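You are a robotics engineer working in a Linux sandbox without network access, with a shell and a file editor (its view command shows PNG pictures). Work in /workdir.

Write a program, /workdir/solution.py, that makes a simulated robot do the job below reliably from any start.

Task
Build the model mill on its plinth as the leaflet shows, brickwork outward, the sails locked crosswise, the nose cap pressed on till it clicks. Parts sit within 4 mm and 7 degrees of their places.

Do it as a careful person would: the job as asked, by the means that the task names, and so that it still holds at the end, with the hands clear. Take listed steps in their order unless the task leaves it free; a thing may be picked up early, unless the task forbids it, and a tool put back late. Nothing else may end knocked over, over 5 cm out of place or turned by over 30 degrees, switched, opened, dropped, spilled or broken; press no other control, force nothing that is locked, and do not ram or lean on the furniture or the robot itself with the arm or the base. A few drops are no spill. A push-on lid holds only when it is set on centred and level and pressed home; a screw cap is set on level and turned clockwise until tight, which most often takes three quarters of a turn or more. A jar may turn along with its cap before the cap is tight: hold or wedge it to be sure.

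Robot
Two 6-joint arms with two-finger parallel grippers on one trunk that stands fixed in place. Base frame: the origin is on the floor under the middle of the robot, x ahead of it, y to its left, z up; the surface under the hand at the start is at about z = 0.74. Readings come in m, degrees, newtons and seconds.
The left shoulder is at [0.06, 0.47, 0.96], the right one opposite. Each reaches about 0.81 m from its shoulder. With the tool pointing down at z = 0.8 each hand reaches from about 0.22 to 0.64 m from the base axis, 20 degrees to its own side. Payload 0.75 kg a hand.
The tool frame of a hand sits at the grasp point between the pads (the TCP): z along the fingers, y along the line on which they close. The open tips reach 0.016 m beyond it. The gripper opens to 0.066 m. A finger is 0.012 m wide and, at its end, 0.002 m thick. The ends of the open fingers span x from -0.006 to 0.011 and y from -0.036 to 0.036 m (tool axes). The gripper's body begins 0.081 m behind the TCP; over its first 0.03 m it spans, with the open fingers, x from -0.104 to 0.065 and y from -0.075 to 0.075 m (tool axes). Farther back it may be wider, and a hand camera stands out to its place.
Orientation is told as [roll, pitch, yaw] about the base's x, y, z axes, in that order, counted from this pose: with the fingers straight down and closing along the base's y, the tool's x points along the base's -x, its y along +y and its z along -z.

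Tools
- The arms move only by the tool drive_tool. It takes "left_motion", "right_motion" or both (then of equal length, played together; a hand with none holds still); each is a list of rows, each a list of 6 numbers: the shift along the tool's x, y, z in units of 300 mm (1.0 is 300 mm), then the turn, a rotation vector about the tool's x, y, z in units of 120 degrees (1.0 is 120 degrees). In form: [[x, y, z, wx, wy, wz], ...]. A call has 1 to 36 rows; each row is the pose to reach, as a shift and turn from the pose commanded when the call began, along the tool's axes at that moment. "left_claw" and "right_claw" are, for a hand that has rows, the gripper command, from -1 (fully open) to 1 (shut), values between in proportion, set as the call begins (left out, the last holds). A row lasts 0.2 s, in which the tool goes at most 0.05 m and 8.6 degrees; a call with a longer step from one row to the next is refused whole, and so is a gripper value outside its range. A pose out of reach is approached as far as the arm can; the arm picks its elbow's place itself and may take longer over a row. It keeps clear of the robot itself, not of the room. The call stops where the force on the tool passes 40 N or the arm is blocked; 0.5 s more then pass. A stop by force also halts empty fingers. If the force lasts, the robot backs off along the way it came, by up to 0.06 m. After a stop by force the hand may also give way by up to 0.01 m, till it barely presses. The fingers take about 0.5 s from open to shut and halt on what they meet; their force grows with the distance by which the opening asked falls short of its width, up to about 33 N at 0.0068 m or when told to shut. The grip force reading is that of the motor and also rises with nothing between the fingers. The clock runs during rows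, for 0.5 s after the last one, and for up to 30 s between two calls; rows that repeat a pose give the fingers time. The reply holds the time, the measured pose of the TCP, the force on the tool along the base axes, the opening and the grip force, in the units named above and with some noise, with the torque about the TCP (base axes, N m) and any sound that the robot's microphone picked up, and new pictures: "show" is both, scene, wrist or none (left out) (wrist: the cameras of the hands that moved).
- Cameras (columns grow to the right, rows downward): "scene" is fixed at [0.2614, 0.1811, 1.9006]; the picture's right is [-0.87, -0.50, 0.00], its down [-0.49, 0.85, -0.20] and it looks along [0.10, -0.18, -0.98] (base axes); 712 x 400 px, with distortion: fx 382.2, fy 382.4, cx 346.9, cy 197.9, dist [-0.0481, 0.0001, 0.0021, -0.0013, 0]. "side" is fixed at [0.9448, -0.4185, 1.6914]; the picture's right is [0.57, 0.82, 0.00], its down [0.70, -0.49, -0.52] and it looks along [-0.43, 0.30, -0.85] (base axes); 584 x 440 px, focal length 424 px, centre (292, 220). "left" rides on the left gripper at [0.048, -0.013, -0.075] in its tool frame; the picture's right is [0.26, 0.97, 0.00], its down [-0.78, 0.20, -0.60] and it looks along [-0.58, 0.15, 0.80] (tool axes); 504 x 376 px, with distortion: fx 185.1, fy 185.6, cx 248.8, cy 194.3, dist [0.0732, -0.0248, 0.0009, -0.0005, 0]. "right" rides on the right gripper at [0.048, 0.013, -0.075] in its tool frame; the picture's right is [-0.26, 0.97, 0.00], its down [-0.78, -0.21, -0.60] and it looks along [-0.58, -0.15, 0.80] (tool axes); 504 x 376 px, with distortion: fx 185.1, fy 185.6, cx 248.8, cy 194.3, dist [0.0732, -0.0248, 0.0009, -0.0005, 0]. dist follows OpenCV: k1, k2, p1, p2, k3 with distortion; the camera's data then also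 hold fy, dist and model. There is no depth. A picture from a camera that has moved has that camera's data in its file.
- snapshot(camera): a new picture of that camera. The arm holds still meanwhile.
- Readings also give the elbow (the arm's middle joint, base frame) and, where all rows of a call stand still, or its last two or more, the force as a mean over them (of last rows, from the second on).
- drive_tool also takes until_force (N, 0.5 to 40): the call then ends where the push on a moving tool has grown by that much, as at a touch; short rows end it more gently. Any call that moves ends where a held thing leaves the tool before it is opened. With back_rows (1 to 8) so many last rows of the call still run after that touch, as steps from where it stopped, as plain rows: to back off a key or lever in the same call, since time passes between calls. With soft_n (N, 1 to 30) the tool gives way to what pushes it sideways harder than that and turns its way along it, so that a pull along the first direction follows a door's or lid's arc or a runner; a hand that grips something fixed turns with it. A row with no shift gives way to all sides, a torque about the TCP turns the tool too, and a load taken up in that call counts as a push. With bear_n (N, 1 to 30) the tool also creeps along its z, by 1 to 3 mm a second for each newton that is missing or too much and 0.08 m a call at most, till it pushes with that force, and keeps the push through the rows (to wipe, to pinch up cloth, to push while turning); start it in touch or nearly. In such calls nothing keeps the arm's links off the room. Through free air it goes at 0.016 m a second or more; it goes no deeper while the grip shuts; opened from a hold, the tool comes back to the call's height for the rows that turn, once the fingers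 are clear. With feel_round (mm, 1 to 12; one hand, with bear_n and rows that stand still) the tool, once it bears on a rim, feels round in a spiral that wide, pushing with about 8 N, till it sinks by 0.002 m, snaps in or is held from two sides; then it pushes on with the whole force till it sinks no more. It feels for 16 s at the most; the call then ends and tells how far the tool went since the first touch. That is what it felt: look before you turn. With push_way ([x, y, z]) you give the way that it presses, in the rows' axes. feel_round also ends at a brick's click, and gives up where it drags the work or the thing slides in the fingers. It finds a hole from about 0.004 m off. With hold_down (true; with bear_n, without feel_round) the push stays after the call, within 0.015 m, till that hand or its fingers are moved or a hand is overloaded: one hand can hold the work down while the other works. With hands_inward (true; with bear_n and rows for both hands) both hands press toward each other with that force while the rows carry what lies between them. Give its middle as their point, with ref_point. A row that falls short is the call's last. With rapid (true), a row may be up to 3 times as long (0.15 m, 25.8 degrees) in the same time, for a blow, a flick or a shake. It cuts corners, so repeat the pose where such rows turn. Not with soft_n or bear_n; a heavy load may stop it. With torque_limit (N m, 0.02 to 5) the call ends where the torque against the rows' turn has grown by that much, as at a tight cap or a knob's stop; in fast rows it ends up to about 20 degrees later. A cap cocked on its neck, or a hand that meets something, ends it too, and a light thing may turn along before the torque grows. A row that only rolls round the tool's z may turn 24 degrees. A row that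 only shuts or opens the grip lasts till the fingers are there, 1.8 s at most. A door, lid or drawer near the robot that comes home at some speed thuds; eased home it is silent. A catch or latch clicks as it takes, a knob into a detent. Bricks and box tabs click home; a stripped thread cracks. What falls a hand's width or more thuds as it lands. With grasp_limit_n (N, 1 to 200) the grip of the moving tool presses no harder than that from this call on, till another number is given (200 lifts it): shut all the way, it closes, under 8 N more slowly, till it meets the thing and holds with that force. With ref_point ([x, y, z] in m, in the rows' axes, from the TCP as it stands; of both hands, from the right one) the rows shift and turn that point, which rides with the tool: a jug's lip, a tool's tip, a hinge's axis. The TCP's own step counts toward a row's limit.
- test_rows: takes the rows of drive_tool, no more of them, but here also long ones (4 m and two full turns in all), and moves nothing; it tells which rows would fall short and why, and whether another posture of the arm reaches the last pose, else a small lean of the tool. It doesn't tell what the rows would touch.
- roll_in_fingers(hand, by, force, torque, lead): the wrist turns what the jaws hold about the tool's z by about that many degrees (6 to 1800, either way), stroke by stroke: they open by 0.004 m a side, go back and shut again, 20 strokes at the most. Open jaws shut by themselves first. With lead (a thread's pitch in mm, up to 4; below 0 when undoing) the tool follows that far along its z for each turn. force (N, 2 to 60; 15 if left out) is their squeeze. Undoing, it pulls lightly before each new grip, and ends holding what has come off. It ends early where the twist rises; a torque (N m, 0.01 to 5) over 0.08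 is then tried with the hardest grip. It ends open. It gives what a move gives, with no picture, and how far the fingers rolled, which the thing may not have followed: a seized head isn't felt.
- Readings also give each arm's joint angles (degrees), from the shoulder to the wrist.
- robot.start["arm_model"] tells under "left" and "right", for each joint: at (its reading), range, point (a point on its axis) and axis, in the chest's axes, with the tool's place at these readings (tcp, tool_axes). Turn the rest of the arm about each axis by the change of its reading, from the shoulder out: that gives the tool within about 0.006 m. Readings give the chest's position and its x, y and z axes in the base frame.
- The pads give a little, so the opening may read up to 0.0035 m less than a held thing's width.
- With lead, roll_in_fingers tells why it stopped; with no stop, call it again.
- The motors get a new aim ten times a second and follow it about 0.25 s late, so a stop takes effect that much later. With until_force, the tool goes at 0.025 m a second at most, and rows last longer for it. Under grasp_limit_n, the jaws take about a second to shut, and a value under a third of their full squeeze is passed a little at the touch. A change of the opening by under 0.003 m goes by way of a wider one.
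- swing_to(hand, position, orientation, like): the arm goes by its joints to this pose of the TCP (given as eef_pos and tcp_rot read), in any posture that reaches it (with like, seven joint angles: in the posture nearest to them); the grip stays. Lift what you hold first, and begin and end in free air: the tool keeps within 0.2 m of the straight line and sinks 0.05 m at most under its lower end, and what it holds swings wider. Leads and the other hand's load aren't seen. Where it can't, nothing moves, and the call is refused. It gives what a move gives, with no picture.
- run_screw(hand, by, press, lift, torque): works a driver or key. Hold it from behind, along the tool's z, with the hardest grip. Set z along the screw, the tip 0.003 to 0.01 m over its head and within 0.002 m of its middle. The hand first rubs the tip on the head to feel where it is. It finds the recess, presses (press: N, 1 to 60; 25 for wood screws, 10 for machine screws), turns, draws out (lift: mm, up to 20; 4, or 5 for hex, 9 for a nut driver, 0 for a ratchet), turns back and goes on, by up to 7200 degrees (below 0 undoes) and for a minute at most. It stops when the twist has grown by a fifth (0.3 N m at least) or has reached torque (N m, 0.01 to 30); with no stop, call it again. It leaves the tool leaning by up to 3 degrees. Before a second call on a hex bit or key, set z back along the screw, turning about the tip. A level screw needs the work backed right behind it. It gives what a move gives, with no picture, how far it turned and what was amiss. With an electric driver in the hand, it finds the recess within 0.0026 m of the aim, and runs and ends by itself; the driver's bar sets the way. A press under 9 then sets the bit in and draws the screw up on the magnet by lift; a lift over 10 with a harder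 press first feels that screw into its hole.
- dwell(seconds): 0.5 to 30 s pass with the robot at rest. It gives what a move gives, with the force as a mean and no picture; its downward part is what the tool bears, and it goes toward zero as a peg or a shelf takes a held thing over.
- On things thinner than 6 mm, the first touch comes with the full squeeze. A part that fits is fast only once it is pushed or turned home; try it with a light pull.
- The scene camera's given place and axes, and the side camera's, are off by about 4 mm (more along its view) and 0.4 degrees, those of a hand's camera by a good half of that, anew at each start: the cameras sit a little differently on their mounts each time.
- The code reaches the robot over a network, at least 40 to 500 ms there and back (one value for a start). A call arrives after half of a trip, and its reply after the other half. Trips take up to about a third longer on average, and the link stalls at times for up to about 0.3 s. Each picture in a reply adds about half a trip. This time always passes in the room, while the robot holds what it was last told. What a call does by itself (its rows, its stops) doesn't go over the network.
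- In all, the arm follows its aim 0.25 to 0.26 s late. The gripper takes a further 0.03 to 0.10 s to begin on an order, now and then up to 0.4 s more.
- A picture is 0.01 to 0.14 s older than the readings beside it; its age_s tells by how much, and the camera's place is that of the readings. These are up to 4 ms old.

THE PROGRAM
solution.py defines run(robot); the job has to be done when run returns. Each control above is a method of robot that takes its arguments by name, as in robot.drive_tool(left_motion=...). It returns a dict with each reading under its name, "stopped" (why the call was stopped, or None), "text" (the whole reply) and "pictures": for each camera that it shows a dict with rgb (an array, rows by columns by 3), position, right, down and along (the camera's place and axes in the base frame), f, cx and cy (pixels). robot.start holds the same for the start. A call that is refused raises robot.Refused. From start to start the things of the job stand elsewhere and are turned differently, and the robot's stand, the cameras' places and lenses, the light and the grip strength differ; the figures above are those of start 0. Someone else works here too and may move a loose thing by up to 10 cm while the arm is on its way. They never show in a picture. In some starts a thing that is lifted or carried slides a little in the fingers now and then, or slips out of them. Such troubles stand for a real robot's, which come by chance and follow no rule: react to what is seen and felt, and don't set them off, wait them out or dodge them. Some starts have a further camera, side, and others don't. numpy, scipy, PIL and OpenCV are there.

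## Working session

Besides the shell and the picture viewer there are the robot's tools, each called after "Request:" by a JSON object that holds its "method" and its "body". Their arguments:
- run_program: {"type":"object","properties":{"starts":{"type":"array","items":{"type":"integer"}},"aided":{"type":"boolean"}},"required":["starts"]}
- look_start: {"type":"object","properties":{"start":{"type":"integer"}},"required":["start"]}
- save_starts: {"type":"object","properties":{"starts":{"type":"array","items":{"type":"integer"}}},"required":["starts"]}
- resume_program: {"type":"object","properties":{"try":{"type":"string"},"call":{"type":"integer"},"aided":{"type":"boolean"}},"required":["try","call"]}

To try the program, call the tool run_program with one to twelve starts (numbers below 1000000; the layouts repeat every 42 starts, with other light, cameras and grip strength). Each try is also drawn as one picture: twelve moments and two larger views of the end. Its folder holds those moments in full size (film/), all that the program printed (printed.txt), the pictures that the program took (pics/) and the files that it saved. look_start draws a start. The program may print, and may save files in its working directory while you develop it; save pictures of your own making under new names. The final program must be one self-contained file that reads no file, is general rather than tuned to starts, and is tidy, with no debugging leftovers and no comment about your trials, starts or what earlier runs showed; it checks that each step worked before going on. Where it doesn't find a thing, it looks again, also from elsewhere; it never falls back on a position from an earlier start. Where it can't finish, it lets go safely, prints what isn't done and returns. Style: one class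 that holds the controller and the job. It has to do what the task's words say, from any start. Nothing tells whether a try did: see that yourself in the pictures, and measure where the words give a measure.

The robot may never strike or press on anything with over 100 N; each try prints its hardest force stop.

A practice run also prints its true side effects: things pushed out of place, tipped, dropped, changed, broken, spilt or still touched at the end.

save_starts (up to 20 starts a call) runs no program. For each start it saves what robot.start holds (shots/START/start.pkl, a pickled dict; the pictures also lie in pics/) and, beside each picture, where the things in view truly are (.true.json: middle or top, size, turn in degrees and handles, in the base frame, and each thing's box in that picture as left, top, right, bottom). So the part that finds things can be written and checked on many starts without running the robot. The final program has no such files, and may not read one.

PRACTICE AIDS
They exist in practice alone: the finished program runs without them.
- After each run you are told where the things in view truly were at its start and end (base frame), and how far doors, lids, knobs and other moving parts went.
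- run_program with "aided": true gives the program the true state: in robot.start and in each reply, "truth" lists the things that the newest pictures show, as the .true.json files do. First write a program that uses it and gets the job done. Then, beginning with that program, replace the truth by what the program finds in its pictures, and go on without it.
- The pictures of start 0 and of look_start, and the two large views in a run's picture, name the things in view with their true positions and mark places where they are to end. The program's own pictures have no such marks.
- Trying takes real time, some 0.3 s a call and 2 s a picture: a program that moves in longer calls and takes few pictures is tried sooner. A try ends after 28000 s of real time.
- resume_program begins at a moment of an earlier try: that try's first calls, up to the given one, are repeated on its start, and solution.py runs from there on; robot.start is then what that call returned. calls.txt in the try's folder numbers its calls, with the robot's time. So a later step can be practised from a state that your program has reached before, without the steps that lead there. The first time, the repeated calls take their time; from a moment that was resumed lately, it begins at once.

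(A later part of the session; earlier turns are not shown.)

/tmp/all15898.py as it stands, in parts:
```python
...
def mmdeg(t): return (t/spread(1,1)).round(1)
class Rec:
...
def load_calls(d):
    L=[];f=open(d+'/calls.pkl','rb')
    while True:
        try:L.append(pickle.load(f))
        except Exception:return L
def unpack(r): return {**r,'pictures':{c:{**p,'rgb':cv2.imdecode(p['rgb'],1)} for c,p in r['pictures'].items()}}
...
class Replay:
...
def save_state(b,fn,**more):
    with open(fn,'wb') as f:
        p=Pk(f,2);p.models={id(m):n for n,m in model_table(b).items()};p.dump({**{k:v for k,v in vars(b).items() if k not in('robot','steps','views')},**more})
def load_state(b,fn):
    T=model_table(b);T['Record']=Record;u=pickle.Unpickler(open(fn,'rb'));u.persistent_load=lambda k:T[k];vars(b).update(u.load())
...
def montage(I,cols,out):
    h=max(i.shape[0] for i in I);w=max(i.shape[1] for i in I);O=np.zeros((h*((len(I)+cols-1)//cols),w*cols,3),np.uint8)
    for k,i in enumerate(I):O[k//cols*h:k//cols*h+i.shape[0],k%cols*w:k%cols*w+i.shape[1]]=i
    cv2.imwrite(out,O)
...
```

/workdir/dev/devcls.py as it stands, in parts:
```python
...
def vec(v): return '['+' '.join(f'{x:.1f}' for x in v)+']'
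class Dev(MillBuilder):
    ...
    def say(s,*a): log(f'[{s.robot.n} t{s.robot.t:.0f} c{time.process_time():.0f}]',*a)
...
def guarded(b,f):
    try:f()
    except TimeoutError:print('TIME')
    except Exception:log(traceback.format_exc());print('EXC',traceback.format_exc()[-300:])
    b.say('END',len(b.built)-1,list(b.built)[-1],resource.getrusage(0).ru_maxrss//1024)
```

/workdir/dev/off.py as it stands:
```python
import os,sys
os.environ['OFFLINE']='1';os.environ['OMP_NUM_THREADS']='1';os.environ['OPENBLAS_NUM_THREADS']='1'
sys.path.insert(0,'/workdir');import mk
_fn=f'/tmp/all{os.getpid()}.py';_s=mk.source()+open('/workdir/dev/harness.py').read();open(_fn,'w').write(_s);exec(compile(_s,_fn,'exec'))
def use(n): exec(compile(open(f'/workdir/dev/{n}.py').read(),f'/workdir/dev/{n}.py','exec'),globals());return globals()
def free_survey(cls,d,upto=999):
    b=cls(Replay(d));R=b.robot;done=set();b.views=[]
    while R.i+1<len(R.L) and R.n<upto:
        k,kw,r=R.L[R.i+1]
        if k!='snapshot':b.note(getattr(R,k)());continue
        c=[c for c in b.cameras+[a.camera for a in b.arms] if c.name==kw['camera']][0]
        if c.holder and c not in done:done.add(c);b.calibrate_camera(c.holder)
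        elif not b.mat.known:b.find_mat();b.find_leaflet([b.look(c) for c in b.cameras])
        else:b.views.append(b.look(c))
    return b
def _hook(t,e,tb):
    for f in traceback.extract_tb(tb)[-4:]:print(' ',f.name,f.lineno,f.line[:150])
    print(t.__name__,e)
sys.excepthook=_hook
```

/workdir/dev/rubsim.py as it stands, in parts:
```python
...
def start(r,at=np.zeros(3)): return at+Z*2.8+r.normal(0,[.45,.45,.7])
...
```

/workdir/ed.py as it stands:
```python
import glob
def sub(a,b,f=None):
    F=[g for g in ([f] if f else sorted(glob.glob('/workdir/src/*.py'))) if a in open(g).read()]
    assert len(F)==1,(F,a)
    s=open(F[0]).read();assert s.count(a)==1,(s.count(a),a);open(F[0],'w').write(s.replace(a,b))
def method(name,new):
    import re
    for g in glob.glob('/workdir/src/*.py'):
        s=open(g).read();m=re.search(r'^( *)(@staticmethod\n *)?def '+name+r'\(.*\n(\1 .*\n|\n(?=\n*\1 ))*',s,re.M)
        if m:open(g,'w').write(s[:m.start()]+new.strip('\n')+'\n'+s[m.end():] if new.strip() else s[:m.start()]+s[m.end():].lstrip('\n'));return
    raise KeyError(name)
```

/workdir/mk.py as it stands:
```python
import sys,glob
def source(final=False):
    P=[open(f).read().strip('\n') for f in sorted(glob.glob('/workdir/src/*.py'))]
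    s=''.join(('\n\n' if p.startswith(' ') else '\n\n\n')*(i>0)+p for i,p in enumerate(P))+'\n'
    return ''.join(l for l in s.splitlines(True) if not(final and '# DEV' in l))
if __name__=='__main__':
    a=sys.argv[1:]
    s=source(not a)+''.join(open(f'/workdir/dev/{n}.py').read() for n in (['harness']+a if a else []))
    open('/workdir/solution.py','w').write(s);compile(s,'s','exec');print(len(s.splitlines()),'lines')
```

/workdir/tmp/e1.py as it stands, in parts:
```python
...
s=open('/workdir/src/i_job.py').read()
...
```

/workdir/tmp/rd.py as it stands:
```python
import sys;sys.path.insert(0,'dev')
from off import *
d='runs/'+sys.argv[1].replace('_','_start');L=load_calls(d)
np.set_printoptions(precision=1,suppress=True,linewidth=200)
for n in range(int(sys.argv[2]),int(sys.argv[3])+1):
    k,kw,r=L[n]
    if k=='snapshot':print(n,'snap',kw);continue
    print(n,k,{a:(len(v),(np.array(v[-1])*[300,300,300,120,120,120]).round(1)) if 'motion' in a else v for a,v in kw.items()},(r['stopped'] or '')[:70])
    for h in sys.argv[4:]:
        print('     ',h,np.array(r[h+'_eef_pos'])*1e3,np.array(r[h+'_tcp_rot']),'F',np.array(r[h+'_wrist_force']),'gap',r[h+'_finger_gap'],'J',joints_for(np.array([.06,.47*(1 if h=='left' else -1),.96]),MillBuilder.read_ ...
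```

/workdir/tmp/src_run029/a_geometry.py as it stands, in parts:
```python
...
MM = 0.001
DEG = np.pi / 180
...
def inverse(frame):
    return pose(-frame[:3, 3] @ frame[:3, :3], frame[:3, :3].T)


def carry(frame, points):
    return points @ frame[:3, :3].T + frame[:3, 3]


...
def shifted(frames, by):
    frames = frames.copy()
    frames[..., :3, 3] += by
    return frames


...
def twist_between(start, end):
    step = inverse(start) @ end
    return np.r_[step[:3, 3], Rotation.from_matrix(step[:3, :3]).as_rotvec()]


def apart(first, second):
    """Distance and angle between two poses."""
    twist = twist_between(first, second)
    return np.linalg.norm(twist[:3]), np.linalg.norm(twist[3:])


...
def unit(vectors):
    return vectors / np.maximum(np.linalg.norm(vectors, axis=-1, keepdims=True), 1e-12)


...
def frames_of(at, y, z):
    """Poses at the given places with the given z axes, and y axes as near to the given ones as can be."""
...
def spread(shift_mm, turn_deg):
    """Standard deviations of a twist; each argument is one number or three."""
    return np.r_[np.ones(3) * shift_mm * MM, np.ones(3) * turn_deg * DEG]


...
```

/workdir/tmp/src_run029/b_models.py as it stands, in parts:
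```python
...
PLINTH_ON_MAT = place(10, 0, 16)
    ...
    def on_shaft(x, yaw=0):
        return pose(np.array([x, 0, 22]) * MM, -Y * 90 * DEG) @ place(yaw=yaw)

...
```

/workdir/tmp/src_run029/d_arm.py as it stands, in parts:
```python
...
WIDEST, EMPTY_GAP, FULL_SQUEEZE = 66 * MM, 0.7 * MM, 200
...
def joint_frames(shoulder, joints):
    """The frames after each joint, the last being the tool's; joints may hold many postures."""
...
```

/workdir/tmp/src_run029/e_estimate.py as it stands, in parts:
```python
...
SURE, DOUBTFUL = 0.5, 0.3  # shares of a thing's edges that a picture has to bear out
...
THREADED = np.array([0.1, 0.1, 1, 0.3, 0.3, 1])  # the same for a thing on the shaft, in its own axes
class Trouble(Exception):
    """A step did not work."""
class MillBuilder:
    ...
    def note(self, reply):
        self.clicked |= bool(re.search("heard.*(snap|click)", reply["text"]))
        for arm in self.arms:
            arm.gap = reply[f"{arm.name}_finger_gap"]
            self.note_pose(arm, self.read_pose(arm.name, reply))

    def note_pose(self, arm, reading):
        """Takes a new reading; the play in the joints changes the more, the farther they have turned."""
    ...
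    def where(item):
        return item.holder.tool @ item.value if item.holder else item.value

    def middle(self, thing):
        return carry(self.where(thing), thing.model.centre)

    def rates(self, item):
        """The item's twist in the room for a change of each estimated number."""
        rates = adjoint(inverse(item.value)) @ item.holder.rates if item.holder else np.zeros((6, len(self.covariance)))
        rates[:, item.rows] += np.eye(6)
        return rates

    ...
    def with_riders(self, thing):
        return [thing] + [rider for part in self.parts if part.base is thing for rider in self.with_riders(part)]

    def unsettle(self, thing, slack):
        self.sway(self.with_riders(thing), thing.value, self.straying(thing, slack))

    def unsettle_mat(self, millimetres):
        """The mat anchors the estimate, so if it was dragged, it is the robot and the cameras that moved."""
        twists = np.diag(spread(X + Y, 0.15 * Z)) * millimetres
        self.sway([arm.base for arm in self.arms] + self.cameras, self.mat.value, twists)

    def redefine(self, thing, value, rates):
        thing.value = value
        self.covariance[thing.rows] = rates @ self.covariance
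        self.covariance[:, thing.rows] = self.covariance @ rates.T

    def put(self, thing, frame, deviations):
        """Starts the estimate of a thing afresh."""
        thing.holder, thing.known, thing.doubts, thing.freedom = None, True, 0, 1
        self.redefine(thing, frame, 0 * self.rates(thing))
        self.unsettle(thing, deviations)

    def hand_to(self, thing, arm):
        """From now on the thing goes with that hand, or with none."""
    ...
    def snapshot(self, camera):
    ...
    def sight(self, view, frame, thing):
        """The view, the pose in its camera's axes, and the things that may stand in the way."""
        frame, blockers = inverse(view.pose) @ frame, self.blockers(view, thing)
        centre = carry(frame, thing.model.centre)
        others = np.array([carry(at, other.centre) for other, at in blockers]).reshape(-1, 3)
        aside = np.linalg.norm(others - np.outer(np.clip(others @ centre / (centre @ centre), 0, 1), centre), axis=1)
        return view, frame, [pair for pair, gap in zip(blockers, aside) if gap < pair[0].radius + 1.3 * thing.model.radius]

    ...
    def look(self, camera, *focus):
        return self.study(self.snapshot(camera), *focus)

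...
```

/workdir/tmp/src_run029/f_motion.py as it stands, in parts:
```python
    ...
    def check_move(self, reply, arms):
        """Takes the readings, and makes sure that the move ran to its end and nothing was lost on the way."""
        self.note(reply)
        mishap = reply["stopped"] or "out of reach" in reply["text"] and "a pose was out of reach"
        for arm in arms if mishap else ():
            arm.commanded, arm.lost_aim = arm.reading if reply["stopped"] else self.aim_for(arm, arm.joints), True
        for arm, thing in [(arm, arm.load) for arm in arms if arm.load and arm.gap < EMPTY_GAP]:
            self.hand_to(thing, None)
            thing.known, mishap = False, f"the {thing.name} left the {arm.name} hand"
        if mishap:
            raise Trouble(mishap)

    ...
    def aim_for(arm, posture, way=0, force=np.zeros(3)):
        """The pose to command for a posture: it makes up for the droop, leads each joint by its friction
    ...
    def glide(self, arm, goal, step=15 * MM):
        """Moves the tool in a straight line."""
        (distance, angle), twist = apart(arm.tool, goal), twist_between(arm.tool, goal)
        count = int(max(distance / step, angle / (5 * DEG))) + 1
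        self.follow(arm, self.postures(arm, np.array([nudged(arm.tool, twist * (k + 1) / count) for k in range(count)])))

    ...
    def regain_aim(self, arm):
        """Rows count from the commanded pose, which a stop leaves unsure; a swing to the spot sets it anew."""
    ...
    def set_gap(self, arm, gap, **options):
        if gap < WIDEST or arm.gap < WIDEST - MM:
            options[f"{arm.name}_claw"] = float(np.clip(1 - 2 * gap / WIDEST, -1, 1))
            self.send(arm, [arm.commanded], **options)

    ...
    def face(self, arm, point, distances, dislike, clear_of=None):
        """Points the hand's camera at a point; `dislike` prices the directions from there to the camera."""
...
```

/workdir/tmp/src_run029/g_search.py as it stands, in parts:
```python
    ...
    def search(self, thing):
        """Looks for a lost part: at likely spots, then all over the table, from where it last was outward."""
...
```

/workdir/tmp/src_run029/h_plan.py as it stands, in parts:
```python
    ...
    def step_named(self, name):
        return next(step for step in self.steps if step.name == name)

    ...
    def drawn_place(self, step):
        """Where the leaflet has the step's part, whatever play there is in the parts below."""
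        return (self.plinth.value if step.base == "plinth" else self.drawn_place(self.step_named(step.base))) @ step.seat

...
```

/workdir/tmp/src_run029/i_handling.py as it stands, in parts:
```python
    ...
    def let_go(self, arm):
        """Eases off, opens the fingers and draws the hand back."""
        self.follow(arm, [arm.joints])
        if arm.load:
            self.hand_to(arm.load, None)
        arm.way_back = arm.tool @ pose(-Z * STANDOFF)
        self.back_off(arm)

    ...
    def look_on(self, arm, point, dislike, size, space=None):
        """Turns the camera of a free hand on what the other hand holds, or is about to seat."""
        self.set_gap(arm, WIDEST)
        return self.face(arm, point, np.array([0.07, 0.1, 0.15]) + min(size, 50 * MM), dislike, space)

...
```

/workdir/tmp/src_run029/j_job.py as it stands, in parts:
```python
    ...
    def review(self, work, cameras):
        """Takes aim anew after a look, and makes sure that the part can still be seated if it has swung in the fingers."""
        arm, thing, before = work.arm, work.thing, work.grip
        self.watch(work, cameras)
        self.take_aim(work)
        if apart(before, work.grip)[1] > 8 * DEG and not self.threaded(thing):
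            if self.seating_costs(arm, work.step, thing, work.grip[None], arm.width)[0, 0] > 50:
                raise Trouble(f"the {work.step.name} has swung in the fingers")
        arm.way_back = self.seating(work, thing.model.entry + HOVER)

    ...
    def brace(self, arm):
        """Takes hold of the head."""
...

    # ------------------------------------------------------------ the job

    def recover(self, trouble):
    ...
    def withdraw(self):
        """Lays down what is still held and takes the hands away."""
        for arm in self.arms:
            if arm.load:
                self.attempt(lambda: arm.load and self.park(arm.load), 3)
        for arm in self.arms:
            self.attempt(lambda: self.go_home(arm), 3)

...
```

```bash
cd /workdir && cat > tmp/e.py <<'E'
from ed import *
sub('''            arm.commanded, arm.lost_aim = arm.reading if reply["stopped"] else self.aim_for(arm, arm.joints), True
''','''            arm.commanded, arm.lost_aim = self.aim_for(arm, arm.joints), True
''')
sub("if apart(before, work.grip)[1] > 8 * DEG and","if apart(before, work.grip)[1] > 4 * DEG and")
sub('''    # ------------------------------------------------------------ the job
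''','''    # ------------------------------------------------------------ truing the mill

    def reckon_anew(self):
        """Starts the estimate of the whole mill afresh, for its foot has long been out of sight."""
        self.put(self.plinth, self.mat.value @ PLINTH_ON_MAT, spread(0, 0))
        for step in self.steps:
            part, seat = self.built[step.name], self.seat(step)
            turned_like = part.value if self.on_shaft(step) else seat
            self.redefine(part, frames_of(seat[:3, 3], turned_like[:3, 1], seat[:3, 2]), 0 * self.rates(part))
        for part in self.built.values():
            self.unsettle(part, spread((0.5, 0.5, 0.2), (0.1, 0.1, 1)))
        self.unsettle_mat(3)

    def lean(self, arm):
        """Looks at the whole mill; gives the level shifts that would bring the deck and the head to their drawn places."""
        deck, head = self.built["deck"], self.built["head"]
        self.unsettle(deck, spread((1.5, 1.5, 0.2), (0.1, 0.1, 1)))
        self.unsettle(head, spread((1, 1, 0.3), (0.5, 0.5, 2)))
        view = self.look(arm.camera, self.plinth, deck, head)
        if min(view.scores.get(part, 0) for part in (self.plinth, deck, head)) < SURE:
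            raise Trouble("the mill is not seen well")
        return [(self.drawn_place(self.step_named(part.name)) - part.value)[:3, 3] * (X + Y) for part in (deck, head)]

    def face_mill(self, arm):
        """Turns the hand's camera on the whole mill from the hand's side."""
        self.set_gap(arm, WIDEST)
        side = unit(np.array([-0.2, arm.side, 0.5]))
        return self.face(arm, self.middle(self.built["wide storey"]), np.array([0.12, 0.16]), lambda ways: -20 * ways @ side)

    # ------------------------------------------------------------ the job
''')
E
PYTHONPATH=. python3 tmp/e.py
cat > dev/exp_true.py <<'E'
def resume(robot,cls):
    n=re.search(r'start(\d+)',os.getcwd()).group(1);import glob
    b=cls(Rec(robot));load_state(b,sorted(glob.glob(f'/workdir/runs/029_start{n}/state*.pkl'))[-1])
    cap=b.parts[-1];b.hand_to(cap,None);b.built['nose cap']=cap;cap.base,cap.freedom=b.built['head'],THREADED;cap.value=b.seat(b.steps[-1]);b.clicked=True
    b.note(robot.start);b.failures=0
    for a in b.arms:a.way_back=None;b.regain_aim(a)
    return b
class T(Dev):
    def lean(s,a):
        try:r=super().lean(a)
        except Trouble as e:s.say(e);r=[0*Z,0*Z]
        s.say(' lean',a.name,vec(-r[0]*1e3),vec(-r[1]*1e3),'plinth',vec(mmdeg(twist_between(s.mat.value@PLINTH_ON_MAT,s.plinth.value))));return r
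    def truth(s):
        t=s.robot.snapshot(camera='scene').get('truth');s.say('TRUTH',str(t)[:3000] if not hasattr(s,'tt') else '');s.tt=1
    def job(s):
        s.reckon_anew();s.truth()
        for a in s.arms:
            s.face_mill(a);s.lean(a);s.lean(a)
        save_state(s,'state0001.pkl')
        h,w=s.arms
        s.brace(h);s.truth()
        for k in (1,0,0,0,1,1):
            sh=s.lean(w)[k];start=h.tool
            s.glide(h,shifted(start,np.clip(sh,-3*MM,3*MM)));s.say('  moved',vec(sh*1e3),vec((h.tool-start)[:3,3]*1e3))
            for p in s.with_riders(s.built['head']):p.value=h.tool@inverse(start)@p.value
            s.truth()
        s.lean(w);s.let_go(h);s.lean(w);s.face_mill(h);s.lean(h);s.withdraw()
def run(robot):
    b=resume(robot,T);guarded(b,b.job)
E
python3 mk.py devcls exp_true
```

```text
2628 lines
```

Request:
{"method": "resume_program", "body": {"try": "029_start198", "call": 1294, "aided": true}}

```text
start 198: the program crashed; ended at 2193 s after 0 calls; force stops 0; side effects: none; picture: runs/030_start198/film.png
truly, at the start (base frame, m): door wall middle [0.42, 0.265, 0.782], turned -30.0 degrees; window wall middle [0.42, 0.165, 0.782], turned -30.0 degrees; window wall middle [0.42, 0.215, 0.782], turned -30.0 degrees; window wall middle [0.42, 0.315, 0.782], turned -30.0 degrees; doorstep block middle [0.495, 0.271, 0.763], turned 150.0 degrees; gallery deck middle [0.627, 0.336, 0.768], turned 44.0 degrees; gallery railing middle [0.43, -0.255, 0.768], turned 0.0 degrees; gallery railing middle [0.43, -0.3, 0.768], turned 0.0 degrees; gallery railing middle [0.43, -0.345, 0.768], turned 0.0 degrees; gallery railing middle [0.43, -0.39, 0.768], turned 0.0 degrees; wide storey middle [0.64, 0.16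, 0.778], turned -90.0 degrees; medium storey middle [0.518, -0.46, 0.767], turned -13.0 degrees; narrow storey middle [0.554, 0.132, 0.778], turned 119.0 degrees; mill head middle [0.559, -0.15, 0.767], turned -90.0 degrees; mill roof middle [0.66, 0.06, 0.771], turned 0.0 degrees; mill fantail middle [0.66, -0.045, 0.775], turned -90.0 degrees
truly, at the end (base frame, m): door wall middle [0.496, -0.005, 0.786], turned -90.0 degrees; window wall middle [0.535, -0.044, 0.786], turned 0.0 degrees; window wall middle [0.535, 0.034, 0.787], turned -180.0 degrees; window wall middle [0.575, -0.005, 0.787], turned 90.0 degrees; doorstep block middle [0.477, -0.005, 0.768], turned -90.0 degrees; gallery deck middle [0.538, -0.005, 0.826], turned 0.0 degrees; gallery railing middle [0.479, -0.005, 0.833], turned -90.0 degrees; gallery railing middle [0.597, -0.005, 0.833], turned 90.0 degrees; gallery railing middle [0.538, -0.064, 0.833], turned -179.0 degrees; gallery railing middle [0.537, 0.054, 0.833], turned 0.0 degrees; wide storey middle [0.538, -0.005, 0.853], turned -91.0 degrees; medium storey middle [0.538, -0.005, 0.89], turned 179.0 degrees; narrow storey middle [0.538, -0.005, 0.927], turned -180.0 degrees; mill head middle [0.532, -0.005, 0.952], turned -89.0 degrees; mill roof middle [0.538, -0.005, 0.976], turned -89.0 degrees; mill fantail middle [0.592, -0.004, 0.973], turned 1.0 degrees
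Traceback (most recent call last):
  File "solution.py", line 2628, in run
    b=resume(robot,T);guarded(b,b.job)
  File "solution.py", line 2602, in resume
    b=cls(Rec(robot));load_state(b,sorted(glob.glob(f'/workdir/runs/029_start{n}/state*.pkl'))[-1])
  File "solution.py", line 972, in __init__
    self.arms = [self.new_arm("left", 1), self.new_arm("right", -1)]
                 ~~~~~~~~~~~~^^^^^^^^^^^
  File "solution.py", line 1010, in new_arm
    lens = inverse(arm.commanded) @ camera_pose(self.robot.start["pictures"][name])
                                                ~~~~~~~~~~~~~~~~~~~~~~~~~~~~^^^^^^
KeyError: 'left'
```

```bash
cd /workdir && python3 - <<'E'
from ed import *
sub("b=cls(Rec(robot));load_state(","R=Rec(robot);R.start={**robot.start,'pictures':unpack(pickle.load(open(f'/workdir/runs/029_start{n}/calls.pkl','rb'))[2])['pictures']}\n    b=cls(R);load_state(",'dev/exp_true.py')
E
python3 mk.py devcls exp_true; cat tmp/smoke.py
```

```text
2629 lines
# dev build against a kinematic robot that takes real calls: checks the call paths that fake.py skips
import sys;sys.path.insert(0,'/workdir/dev');sys.path.insert(0,'/workdir/tmp')
import off
from off import *
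G=use('devcls');Dev=G['Dev'];G['save_state']=lambda *a,**k:None
class Kin:
    Refused=type('R',(Exception,),{});n=0;t=0
    def __init__(s):s.start=pickle.load(open('shots/0/start.pkl','rb'));s.r=dict(s.start);s.rows=0
    def out(s,a,T):
        q=joints_for(a.shoulder,T);q=q+DROOP*weight_torques(joint_frames(0,q));T=joint_frames(a.shoulder,q)[-1]
        s.r[a.name+'_eef_pos']=T[:3,3];s.r[a.name+'_tcp_rot']=Rotation.from_matrix(T[:3,:3]@POINTING_DOWN).as_euler('xyz',degrees=True)
    def drive_tool(s,**k):
        import json;json.dumps(k);s.n+=1;s.r['text']=''
        for a in s.b.arms:
            R=k.get(a.name+'_motion')
            if R:
                assert np.isfinite(R).all() and len(R)<=36;s.t+=.2*len(R)+.9
                D=np.diff(R,axis=0,prepend=0);assert np.linalg.norm(D[:,:3],axis=1).max()*300<50 and np.linalg.norm(D[:,3:],axis=1).max()*120<10.5,D
                s.out(a,nudged(a.commanded,R[-1]*spread(300,120)))
                c=k.get(a.name+'_claw')
                if c is not None:s.r[a.name+'_finger_gap']=.033*(1-c) if c<1 else a.width-MM
        if 'left_motion' in k and 'right_motion' in k:
            s.rows+=1
            if s.rows>18:s.r['text']='heard: snap'
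        return s.r
class F(Dev):
    limit=1e9
    def regain_aim(s,a):pass
    def snapshot(s,c):s.robot.t+=.6;return Record(pose=s.where(c),scores={})
    def study(s,v,*f,**k):v.scores={t:.9 for t in f};return v
    def study_again(s,*a):pass
    def judge(s,t,g,*a):s.j=getattr(s,'j',0)+1e-7;return .9+s.j,g
    def identify(s,*a):return 0,None
    def survey(s):pass
r=Kin();b=r.b=F(r);load_state(b,f'tmp/{sys.argv[1]}.pkl')
for st,t in zip(b.steps,b.parts):t.moves_left=3*(st.base!='plinth' and len(st.holders)<4);t.doubts=0
for t in b.parts+[b.mat,b.plinth,b.leaflet,b.jaws]:t.base=None;t.freedom=1
for a in b.arms:a.home=np.array([-25*a.side,-27,122,0,75,0])*DEG;a.way_back=None;a.width=0;a.wear=0;a.commanded=b.aim_for(a,a.home);r.out(a,a.commanded)
b.note(r.r);b.build()
```

Request:
{"method": "resume_program", "body": {"try": "029_start198", "call": 1294, "aided": true}}

```text
start 198: the program ran to its end; ended at 2233 s after 42 calls; force stops 0; side effects: none; picture: runs/031_start198/film.png
truly, at the start (base frame, m): door wall middle [0.42, 0.265, 0.782], turned -30.0 degrees; window wall middle [0.42, 0.165, 0.782], turned -30.0 degrees; window wall middle [0.42, 0.215, 0.782], turned -30.0 degrees; window wall middle [0.42, 0.315, 0.782], turned -30.0 degrees; doorstep block middle [0.495, 0.271, 0.763], turned 150.0 degrees; gallery deck middle [0.627, 0.336, 0.768], turned 44.0 degrees; gallery railing middle [0.43, -0.255, 0.768], turned 0.0 degrees; gallery railing middle [0.43, -0.3, 0.768], turned 0.0 degrees; gallery railing middle [0.43, -0.345, 0.768], turned 0.0 degrees; gallery railing middle [0.43, -0.39, 0.768], turned 0.0 degrees; wide storey middle [0.64, 0.16, 0.778], turned -90.0 degrees; medium storey middle [0.518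, -0.46, 0.767], turned -13.0 degrees; narrow storey middle [0.554, 0.132, 0.778], turned 119.0 degrees; mill head middle [0.559, -0.15, 0.767], turned -90.0 degrees; mill roof middle [0.66, 0.06, 0.771], turned 0.0 degrees; mill fantail middle [0.66, -0.045, 0.775], turned -90.0 degrees
truly, at the end (base frame, m): doorstep block middle [0.477, -0.005, 0.768], turned -90.0 degrees; gallery deck middle [0.538, -0.005, 0.826], turned 0.0 degrees; gallery railing middle [0.479, -0.005, 0.833], turned -90.0 degrees; gallery railing middle [0.596, -0.004, 0.833], turned 90.0 degrees; gallery railing middle [0.538, -0.064, 0.833], turned -179.0 degrees; gallery railing middle [0.537, 0.054, 0.833], turned 0.0 degrees; wide storey middle [0.538, -0.005, 0.853], turned -91.0 degrees; medium storey middle [0.538, -0.005, 0.889], turned 179.0 degrees; narrow storey middle [0.538, -0.005, 0.926], turned 180.0 degrees; mill head middle [0.532, -0.005, 0.952], turned -90.0 degrees; mill roof middle [0.538, -0.005, 0.976], turned -89.0 degrees; mill fantail middle [0.592, -0.005, 0.973], turned 0.0 degrees; thrust bead middle [0.504, -0.005, 0.957], turned 90.0 degrees; brown sail stock middle [0.487, -0.005, 0.957], turned -90.0 degrees; pale sail stock middle [0.474, -0.005, 0.957], turned 89.0 degrees; nose cap middle [0.454, -0.005, 0.958], turned 90.0 degrees
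```

```bash
cd /workdir; cut -c1-250 runs/031_start198/log.txt | sed 's/ t[0-9]* c[0-9]*//'; ls runs/031_start198/ov; cat > tmp/tr.py <<'E'
import sys;sys.path.insert(0,'dev')
from off import *
for n,(k,kw,r) in enumerate(load_calls('runs/'+sys.argv[1].replace('_','_start'))):
    if k=='snapshot' and kw['camera']=='scene' and r.get('truth'):
        print(n,' '.join('%s %s %s'%(t['name'].split()[-2][:4]+t['name'].split()[-1][:4],np.round(np.array(t['middle'])*1e3,1).tolist(),t.get('turn',t.get('turned'))) for t in r['truth'] if any(w in t['name'] for w in('deck','narrow','head'))))
E
python3 tmp/tr.py 031_198
```

```text
[3] TRUTH [{'name': 'doorstep block', 'centre': [0.477, -0.005, 0.768], 'size': [0.032, 0.028, 0.025], 'yaw': -90.0, 'tilt': 0, 'foot_top_z': [0.756, 0.781]}, {'name': 'gallery deck', 'centre': [0.538, -0.005, 0.826], 'size': [0.132, 0.132, 
[4]   look l mat:.77 plin:.65 deck:.65
[4] the mill is not seen well
[4]  lean left [-0.0 -0.0 -0.0] [-0.0 -0.0 -0.0] plinth [0.3 -0.0 0.0 0.0 -0.0 0.3]
[5]   look l mat:.85 plin:.63 deck:.64
[5] the mill is not seen well
[5]  lean left [-0.0 -0.0 -0.0] [-0.0 -0.0 -0.0] plinth [0.4 -0.0 0.0 0.0 -0.0 0.5]
[7]   look r mat:.82 plin:.91
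[7] the mill is not seen well
[7]  lean right [-0.0 -0.0 -0.0] [-0.0 -0.0 -0.0] plinth [0.3 -0.0 0.0 0.0 -0.0 0.6]
[8]   look r mat:.83 plin:.89
[8] the mill is not seen well
[8]  lean right [-0.0 -0.0 -0.0] [-0.0 -0.0 -0.0] plinth [0.3 -0.1 0.0 0.0 -0.0 0.6]
[11]   look l head:.77
[13]   look l head:.79
[15]   look l fant:.39 head:.79
[16]  braced cost 1.6 gap 53.5 [-27.3 57.1 62.8 -113.0 73.4 125.8]
[17] TRUTH 
[18]   look r mat:.83 plin:.86
[18] the mill is not seen well
[18]  lean right [-0.0 -0.0 -0.0] [-0.0 -0.0 -0.0] plinth [0.3 -0.1 0.0 0.1 0.0 0.6]
[19]   moved [0.0 0.0 0.0] [0.0 -0.0 0.0]
[20] TRUTH 
[21]   look r mat:.82 plin:.87
[21] the mill is not seen well
[21]  lean right [-0.0 -0.0 -0.0] [-0.0 -0.0 -0.0] plinth [0.3 -0.1 0.0 0.1 0.0 0.6]
[22]   moved [0.0 0.0 0.0] [-0.0 0.1 0.0]
[23] TRUTH 
[24]   look r mat:.82 plin:.88
[24] the mill is not seen well
[24]  lean right [-0.0 -0.0 -0.0] [-0.0 -0.0 -0.0] plinth [0.3 -0.1 0.0 0.1 0.0 0.6]
[25]   moved [0.0 0.0 0.0] [-0.1 -0.0 0.0]
[26] TRUTH 
[27]   look r mat:.83 plin:.88
[27] the mill is not seen well
[27]  lean right [-0.0 -0.0 -0.0] [-0.0 -0.0 -0.0] plinth [0.3 -0.1 0.0 0.1 0.0 0.7]
[28]   moved [0.0 0.0 0.0] [-0.0 -0.0 0.0]
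[29] TRUTH 
[30]   look r mat:.84 plin:.87
[30] the mill is not seen well
[30]  lean right [-0.0 -0.0 -0.0] [-0.0 -0.0 -0.0] plinth [0.3 -0.1 0.0 0.1 0.0 0.7]
[31]   moved [0.0 0.0 0.0] [0.0 0.1 0.0]
[32] TRUTH 
[33]   look r mat:.85 plin:.86
[33] the mill is not seen well
[33]  lean right [-0.0 -0.0 -0.0] [-0.0 -0.0 -0.0] plinth [0.3 -0.1 0.0 0.1 0.0 0.7]
[34]   moved [0.0 0.0 0.0] [-0.0 0.0 0.1]
[35] TRUTH 
[36]   look r mat:.82 plin:.87
[36] the mill is not seen well
[36]  lean right [-0.0 -0.0 -0.0] [-0.0 -0.0 -0.0] plinth [0.2 -0.1 0.0 0.1 0.0 0.7]
[40]   look r mat:.85 plin:.87
[40] the mill is not seen well
[40]  lean right [-0.0 -0.0 -0.0] [-0.0 -0.0 -0.0] plinth [0.2 -0.1 0.0 0.1 0.0 0.7]
[41]   look l head:.83
[41] the mill is not seen well
[41]  lean left [-0.0 -0.0 -0.0] [-0.0 -0.0 -0.0] plinth [0.2 -0.1 -0.0 0.1 0.0 0.7]
[42] END 20 nose cap 132
0004.jpg
0005.jpg
0007.jpg
0008.jpg
0011.jpg
0013.jpg
0015.jpg
0018.jpg
0021.jpg
0024.jpg
0027.jpg
0030.jpg
0033.jpg
0036.jpg
0040.jpg
0041.jpg
  <module> 5 print(n,' '.join('%s %s %s'%(t['name'].split()[-2][:4]+t['name'].split()[-1][:4],np.round(np.array(t['middle'])*1e3,1).tolist(),t.get('turn',t.get('tu
  <genexpr> 5 print(n,' '.join('%s %s %s'%(t['name'].split()[-2][:4]+t['name'].split()[-1][:4],np.round(np.array(t['middle'])*1e3,1).tolist(),t.get('turn',t.get('tu
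KeyError 'middle'
```

```bash
cd /workdir && python3 - <<'E'
import sys;sys.path.insert(0,'dev')
from off import *
montage([cv2.resize(cv2.imread(f'runs/031_start198/ov/{n:04d}.jpg'),None,fx=.7,fy=.7) for n in (4,7,15,41)],2,'tmp/a.png')
E
python3 tmp/rd.py 031_198 1 8 left right | cut -c1-200
```

```text
1 swing_to {'hand': 'left', 'position': [0.2888130639887179, 0.36076433521301815, 1.0368876992995186], 'orientation': [10.800317805679432, -0.8608473953419677, -111.2990248113563]} 
      left [ 287.2  361.8 1032.2] [   9.9   -0.7 -111.2] F [ 1.6 -1.1  1. ] gap 0.0661 J [-25.5 -26.7 121.6   0.1  75.2  85.6]
      right [ 289.7 -364.4 1031.9] [  9.2  -3.5 -43.2] F [0.5 1.3 0.1] gap 0.031 J [ 24.5 -26.4 121.5   0.3  75.1  67.3]
2 swing_to {'hand': 'right', 'position': [0.2916434882035464, -0.36319236986785286, 1.0376280403055942], 'orientation': [10.056797911457972, -3.8139727471797458, -43.03601988721463]} 
      left [ 287.2  361.8 1032.2] [   9.9   -0.7 -111.2] F [ 0.6 -0.9  0.8] gap 0.0661 J [-25.5 -26.7 121.6   0.1  75.2  85.6]
      right [ 289.8 -364.4 1031.9] [  9.2  -3.5 -43.2] F [ 0.2 -0.6 -1.5] gap 0.031 J [ 24.5 -26.4 121.5   0.3  75.1  67.3]
3 snap {'camera': 'scene'}
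4 snap {'camera': 'left'}
5 snap {'camera': 'left'}
6 drive_tool {'right_motion': (1, array([0., 0., 0., 0., 0., 0.])), 'right_claw': -1.0} 
      left [ 287.2  361.8 1032.2] [   9.9   -0.8 -111.2] F [ 0.8 -1.2  0.9] gap 0.0661 J [-25.4 -26.7 121.6  -0.1  75.1  85.7]
      right [ 288.8 -364.7 1031.7] [  8.9  -3.3 -43.2] F [-3.2 -1.6 -3.1] gap 0.0658 J [ 24.4 -26.4 121.4   0.4  75.5  67.3]
7 snap {'camera': 'right'}
8 snap {'camera': 'right'}
```

View /workdir/tmp/a.png

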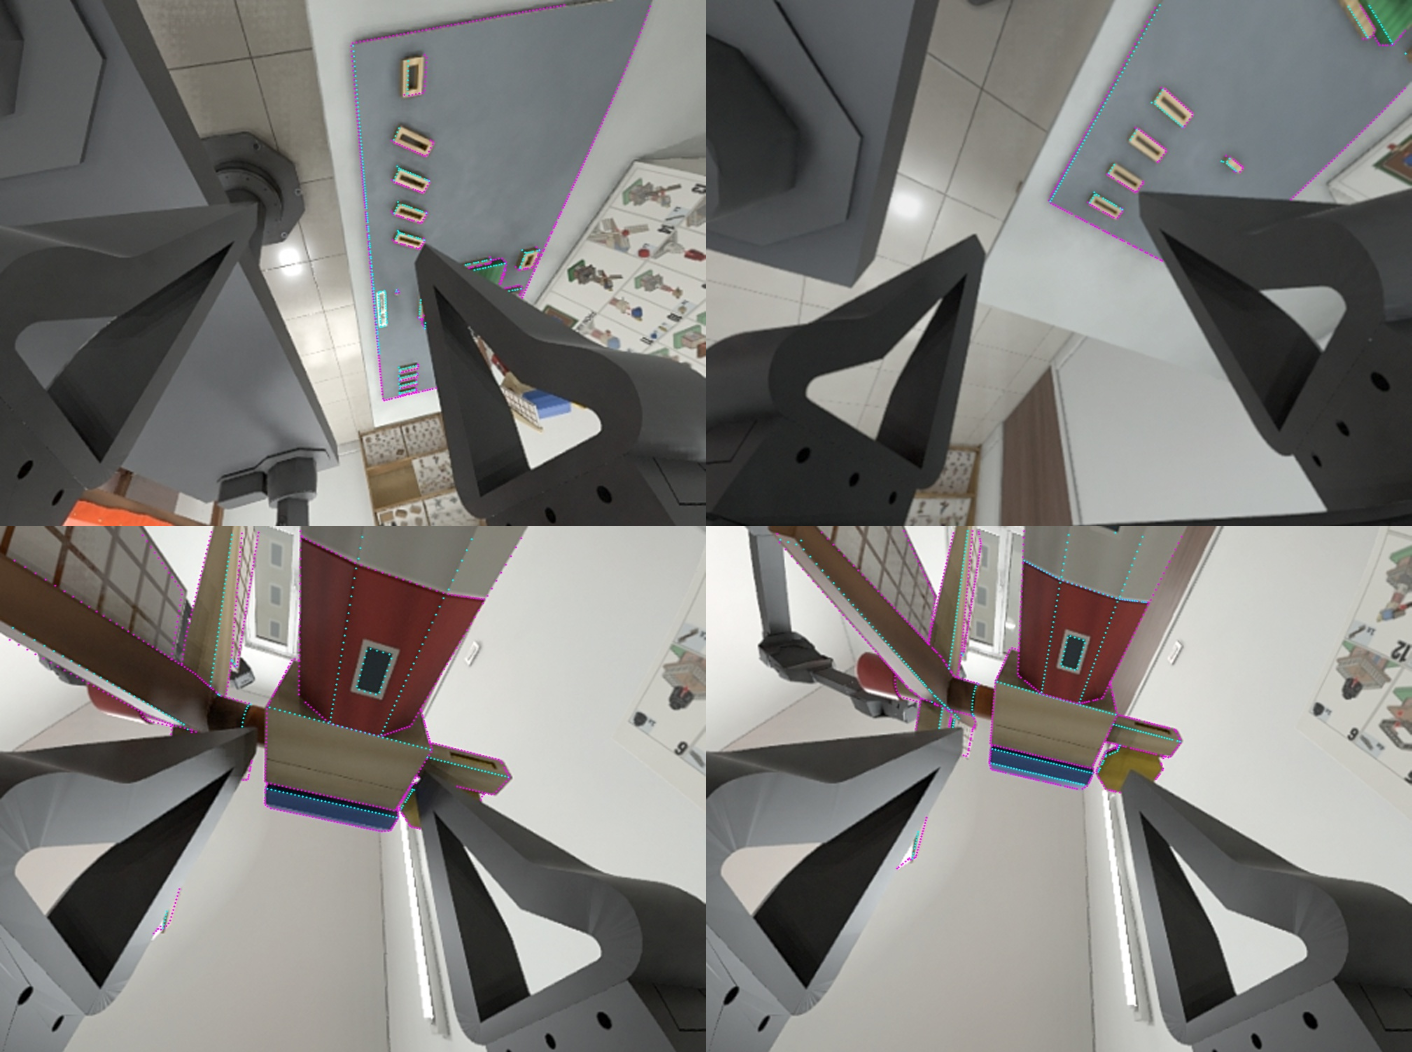

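```bash
cd /workdir && python3 - <<'E'
from ed import *
method('face_mill','''
    def face_mill(self, arm):
        """Turns the hand's camera on the whole mill from the hand's side."""
        side = unit(np.array([-0.2, arm.side, 0.5]))
        self.look_on(arm, self.middle(self.built["wide storey"]) + side * 40 * MM, lambda ways: -20 * ways @ side, 50 * MM)
''')
sub("t['middle']","t['centre']",'tmp/tr.py');sub("t.get('turn',t.get('turned'))","t['yaw']",'tmp/tr.py')
E
cat > tmp/fm.py <<'E'
import sys,glob,re;sys.path.insert(0,'dev')
from off import *
np.set_printoptions(precision=2,suppress=True,linewidth=200)
class Q(MillBuilder):
    def set_gap(s,a,g,**k):a.gap=g
    def take_route(s,a,c):
        s.note_pose(a,joint_frames(a.shoulder,c[-1])[-1]);cam=s.where(a.camera);back=inverse(cam)
        uv=[carry(back,s.middle(t)) for t in(s.plinth,s.built['head'])]
        print('   ',a.name,(cam[:3,3]-s.middle(s.built['wide storey']))*1e3,[(np.array([249,194])+185*p[:2]/p[2]).round() for p in uv],(c[-1]/DEG).round(),len(c))
for d in sorted(glob.glob('runs/029_start*'))[:6]:
    b=Q(Replay(d,0));load_state(b,sorted(glob.glob(d+'/state*.pkl'))[-1]);b.failures=0
    cap=b.parts[-1];b.hand_to(cap,None);b.built['nose cap']=cap;cap.base,cap.freedom=b.built['head'],THREADED;cap.value=b.seat(b.steps[-1])
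    for a in b.arms:b.note_pose(a,joint_frames(a.shoulder,a.home)[-1])
    b.reckon_anew();print(d)
    for a in b.arms:b.face_mill(a)
E
python3 tmp/fm.py; python3 mk.py devcls exp_true
```

```text
runs/029_start169
    left [-25.2  218.54 100.01] [array([295., 129.]), array([159., 100.])] [-22.  34.  96. -73.  70.  39.] 2
    right [ -28.06 -216.96   98.52] [array([204., 133.]), array([340., 105.])] [ 17.  32. 100.  82.  70. -38.] 2
runs/029_start175
    left [-29.77 219.55  96.82] [array([292., 134.]), array([156., 106.])] [-16.  49.  67. -72.  76.  22.] 2
    right [ -29.75 -222.7   100.44] [array([204., 133.]), array([337., 106.])] [ 17.  47.  71.  69.  73. -20.] 2
runs/029_start179
    left [-25.33 218.51  97.3 ] [array([293., 129.]), array([155., 100.])] [-20.  39.  86. -69.  70.  30.] 2
    right [ -29.56 -218.73   99.49] [array([204., 132.]), array([340., 106.])] [ 16.  39.  85.  76.  73. -31.] 2
runs/029_start181
    left [-28.73 220.56 100.04] [array([293., 133.]), array([159., 106.])] [-16.  49.  66. -71.  77.  21.] 2
    right [ -29.27 -218.48   99.67] [array([204., 132.]), array([340., 105.])] [ 16.  47.  70.  71.  74. -21.] 2
runs/029_start188
    left [-28.18 217.37  99.73] [array([294., 133.]), array([159., 106.])] [-15.  50.  65. -75.  78.  23.] 2
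    right [ -31.7  -220.19  100.6 ] [array([204., 133.]), array([337., 108.])] [ 15.  47.  70.  72.  75. -22.] 2
runs/029_start189
    left [-29.63 221.   102.13] [array([296., 133.]), array([163., 106.])] [ -6.  36.  92. -70.  79.  35.] 2
    right [ -28.06 -219.6    97.69] [array([205., 131.]), array([342., 103.])] [ 26.  45.  74.  82.  65. -22.] 2
2628 lines
```

```bash
cd /workdir && python3 - <<'E'
from ed import *
sub("lambda ways: -20 * ways @ side, 50 * MM)","lambda ways: -20 * ways @ side, 0)")
E
python3 tmp/fm.py | head -6; python3 mk.py devcls exp_true
```

```text
runs/029_start169
    left [-20.97 170.4   82.14] [array([308., 132.]), array([131.,  95.])] [-27.  39.  90. -76.  66.  37.] 2
    right [ -23.85 -168.82   80.61] [array([190., 137.]), array([368., 101.])] [ 22.  37.  95.  86.  66. -37.] 2
runs/029_start175
    left [-25.55 171.4   78.94] [array([305., 138.]), array([128., 103.])] [-21.  55.  59. -73.  73.  18.] 2
    right [ -25.55 -174.57   82.47] [array([192., 137.]), array([363., 103.])] [ 21.  53.  63.  71.  70. -17.] 2
2628 lines
```

Request:
{"method": "resume_program", "body": {"try": "029_start198", "call": 1294, "aided": true}}

```text
start 198: the program ran to its end; ended at 2252 s after 49 calls; force stops 0; side effects: none; picture: runs/032_start198/film.png
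truly, at the start (base frame, m): door wall middle [0.42, 0.265, 0.782], turned -30.0 degrees; window wall middle [0.42, 0.165, 0.782], turned -30.0 degrees; window wall middle [0.42, 0.215, 0.782], turned -30.0 degrees; window wall middle [0.42, 0.315, 0.782], turned -30.0 degrees; doorstep block middle [0.495, 0.271, 0.763], turned 150.0 degrees; gallery deck middle [0.627, 0.336, 0.768], turned 44.0 degrees; gallery railing middle [0.43, -0.255, 0.768], turned 0.0 degrees; gallery railing middle [0.43, -0.3, 0.768], turned 0.0 degrees; gallery railing middle [0.43, -0.345, 0.768], turned 0.0 degrees; gallery railing middle [0.43, -0.39, 0.768], turned 0.0 degrees; wide storey middle [0.64, 0.16, 0.778], turned -90.0 degrees; medium storey middle [0.518, -0.46, 0.767], turned -13.0 degrees; narrow storey middle [0.554, 0.132, 0.778], turned 119.0 degrees; mill head middle [0.559, -0.15, 0.767], turned -90.0 degrees; mill roof middle [0.66, 0.06, 0.771], turned 0.0 degrees; mill fantail middle [0.66, -0.045, 0.775], turned -90.0 degrees
truly, at the end (base frame, m): door wall middle [0.496, -0.005, 0.786], turned -90.0 degrees; window wall middle [0.535, -0.044, 0.786], turned 0.0 degrees; window wall middle [0.535, 0.034, 0.786], turned -180.0 degrees; doorstep block middle [0.477, -0.005, 0.768], turned -90.0 degrees; gallery deck middle [0.537, -0.005, 0.826], turned 0.0 degrees; gallery railing middle [0.478, -0.005, 0.833], turned -90.0 degrees; gallery railing middle [0.596, -0.004, 0.833], turned 90.0 degrees; gallery railing middle [0.537, -0.064, 0.833], turned -179.0 degrees; gallery railing middle [0.537, 0.054, 0.833], turned 0.0 degrees; wide storey middle [0.537, -0.004, 0.852], turned -90.0 degrees; medium storey middle [0.537, -0.004, 0.889], turned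 -179.0 degrees; narrow storey middle [0.536, -0.004, 0.926], turned -179.0 degrees; mill head middle [0.53, -0.004, 0.952], turned -89.0 degrees; mill roof middle [0.536, -0.004, 0.976], turned -89.0 degrees; mill fantail middle [0.59, -0.003, 0.973], turned 1.0 degrees; thrust bead middle [0.502, -0.005, 0.957], turned 92.0 degrees
```

```bash
cd /workdir; grep -v TRUTH runs/032_start198/log.txt | cut -c1-200 | sed 's/ t[0-9]* c[0-9]*//';  python3 tmp/tr.py 032_198
```

```text
[6]   look l mat:.86 backrail:.47 righrail:.44 plin:.74 deck:.77 head:.80
[6]  lean left [2.5 -0.5 0.0] [3.0 -0.4 0.0] plinth [0.3 0.0 0.1 0.0 0.0 0.2]
[7]   look l mat:.89 plin:.67 deck:.78 head:.82
[7]  lean left [2.5 -0.3 0.0] [2.9 -0.2 0.0] plinth [0.2 0.1 0.1 -0.0 0.0 0.2]
[11]   look r mat:.84 plin:.83 deck:.79 head:.94
[11]  lean right [2.3 0.3 0.0] [2.6 -0.6 0.0] plinth [0.3 0.1 0.2 0.0 0.0 0.3]
[12]   look r mat:.85 plin:.85 deck:.77 head:.94
[12]  lean right [2.3 0.2 0.0] [2.5 -0.7 0.0] plinth [0.3 0.0 0.1 0.1 0.1 0.3]
[14]   look l darksail:.37 head:.76
[16]   look l darksail:.19 fant:.48 head:.75
[18]   look l darksail:.18 head:.76
[21]  braced cost 1.8 gap 53.5 [-27.4 56.7 63.7 -113.6 73.5 126.0]
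[23]   look r mat:.83 darksail:.45 plin:.89 deck:.77 head:.91
[23]  lean right [2.2 0.1 0.0] [1.9 -1.0 0.0] plinth [0.4 0.0 0.2 0.1 0.1 0.3]
[24]   moved [-1.9 1.0 -0.0] [-1.6 0.6 0.5]
[26]   look r mat:.85 plin:.89 deck:.79 head:.93
[26]  lean right [1.8 0.2 0.0] [0.1 0.2 0.0] plinth [0.4 0.0 0.1 0.1 0.1 0.3]
[27]   moved [-1.8 -0.2 -0.0] [-0.5 0.4 -0.0]
[29]   look r mat:.85 plin:.87 deck:.77 head:.93
[29]  lean right [1.8 0.4 0.0] [-0.1 0.8 0.0] plinth [0.4 0.0 0.1 0.2 0.1 0.3]
[30]   moved [-1.8 -0.4 -0.0] [-0.6 0.2 0.1]
[32]   look r mat:.86 plin:.89 deck:.77 head:.93
[32]  lean right [1.7 0.3 0.0] [-0.8 0.8 0.0] plinth [0.4 0.0 0.1 0.2 0.1 0.2]
[33]   moved [-1.7 -0.3 -0.0] [-0.2 0.1 -0.1]
[35]   look r mat:.86 plin:.89 deck:.78 head:.93
[35]  lean right [1.6 0.5 0.0] [-0.8 1.2 0.0] plinth [0.4 0.0 0.1 0.2 0.1 0.2]
[36]   moved [0.8 -1.2 -0.0] [1.1 -0.5 -0.2]
[38]   look r mat:.84 plin:.89 deck:.78 head:.94
[38]  lean right [1.6 0.4 0.0] [0.6 0.8 0.0] plinth [0.4 0.0 0.1 0.2 0.1 0.2]
[39]   moved [-0.6 -0.8 -0.0] [0.0 0.0 0.2]
[41]   look r mat:.84 plin:.88 deck:.77 head:.92
[41]  lean right [1.6 0.4 0.0] [0.6 0.9 0.0] plinth [0.3 0.0 0.1 0.2 0.1 0.2]
[45]   look r mat:.84 plin:.88 deck:.78 head:.93
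[45]  lean right [1.5 0.5 0.0] [0.5 1.4 0.0] plinth [0.3 0.1 0.1 0.2 0.1 0.2]
[47]   look l mat:.89 righrail:.46 plin:.73 deck:.78 head:.84
[47]  lean left [1.7 0.2 0.0] [1.2 1.7 0.0] plinth [0.3 0.1 0.1 0.2 0.1 0.2]
[49] END 20 nose cap 132
3 galldeck [538.0, -5.0, 826.0] 0.0 narrstor [538.0, -5.0, 927.0] -180.0 millhead [532.0, -5.0, 952.0] -89.0
22 galldeck [538.0, -5.0, 826.0] 0.0 narrstor [538.0, -5.0, 926.0] -179.0 millhead [531.0, -5.0, 952.0] -89.0
25 galldeck [538.0, -5.0, 826.0] 0.0 narrstor [536.0, -4.0, 927.0] -179.0 millhead [529.0, -4.0, 952.0] -89.0
28 galldeck [537.0, -5.0, 826.0] 0.0 narrstor [536.0, -4.0, 927.0] -179.0 millhead [529.0, -4.0, 952.0] -89.0
31 galldeck [537.0, -5.0, 826.0] 0.0 narrstor [536.0, -4.0, 927.0] -179.0 millhead [528.0, -4.0, 952.0] -89.0
34 galldeck [537.0, -5.0, 826.0] 0.0 narrstor [536.0, -4.0, 927.0] -179.0 millhead [528.0, -4.0, 952.0] -89.0
37 galldeck [537.0, -5.0, 826.0] 0.0 narrstor [537.0, -4.0, 927.0] -178.0 millhead [530.0, -4.0, 952.0] -88.0
40 galldeck [537.0, -5.0, 826.0] 0.0 narrstor [536.0, -4.0, 927.0] -178.0 millhead [530.0, -4.0, 952.0] -88.0
```

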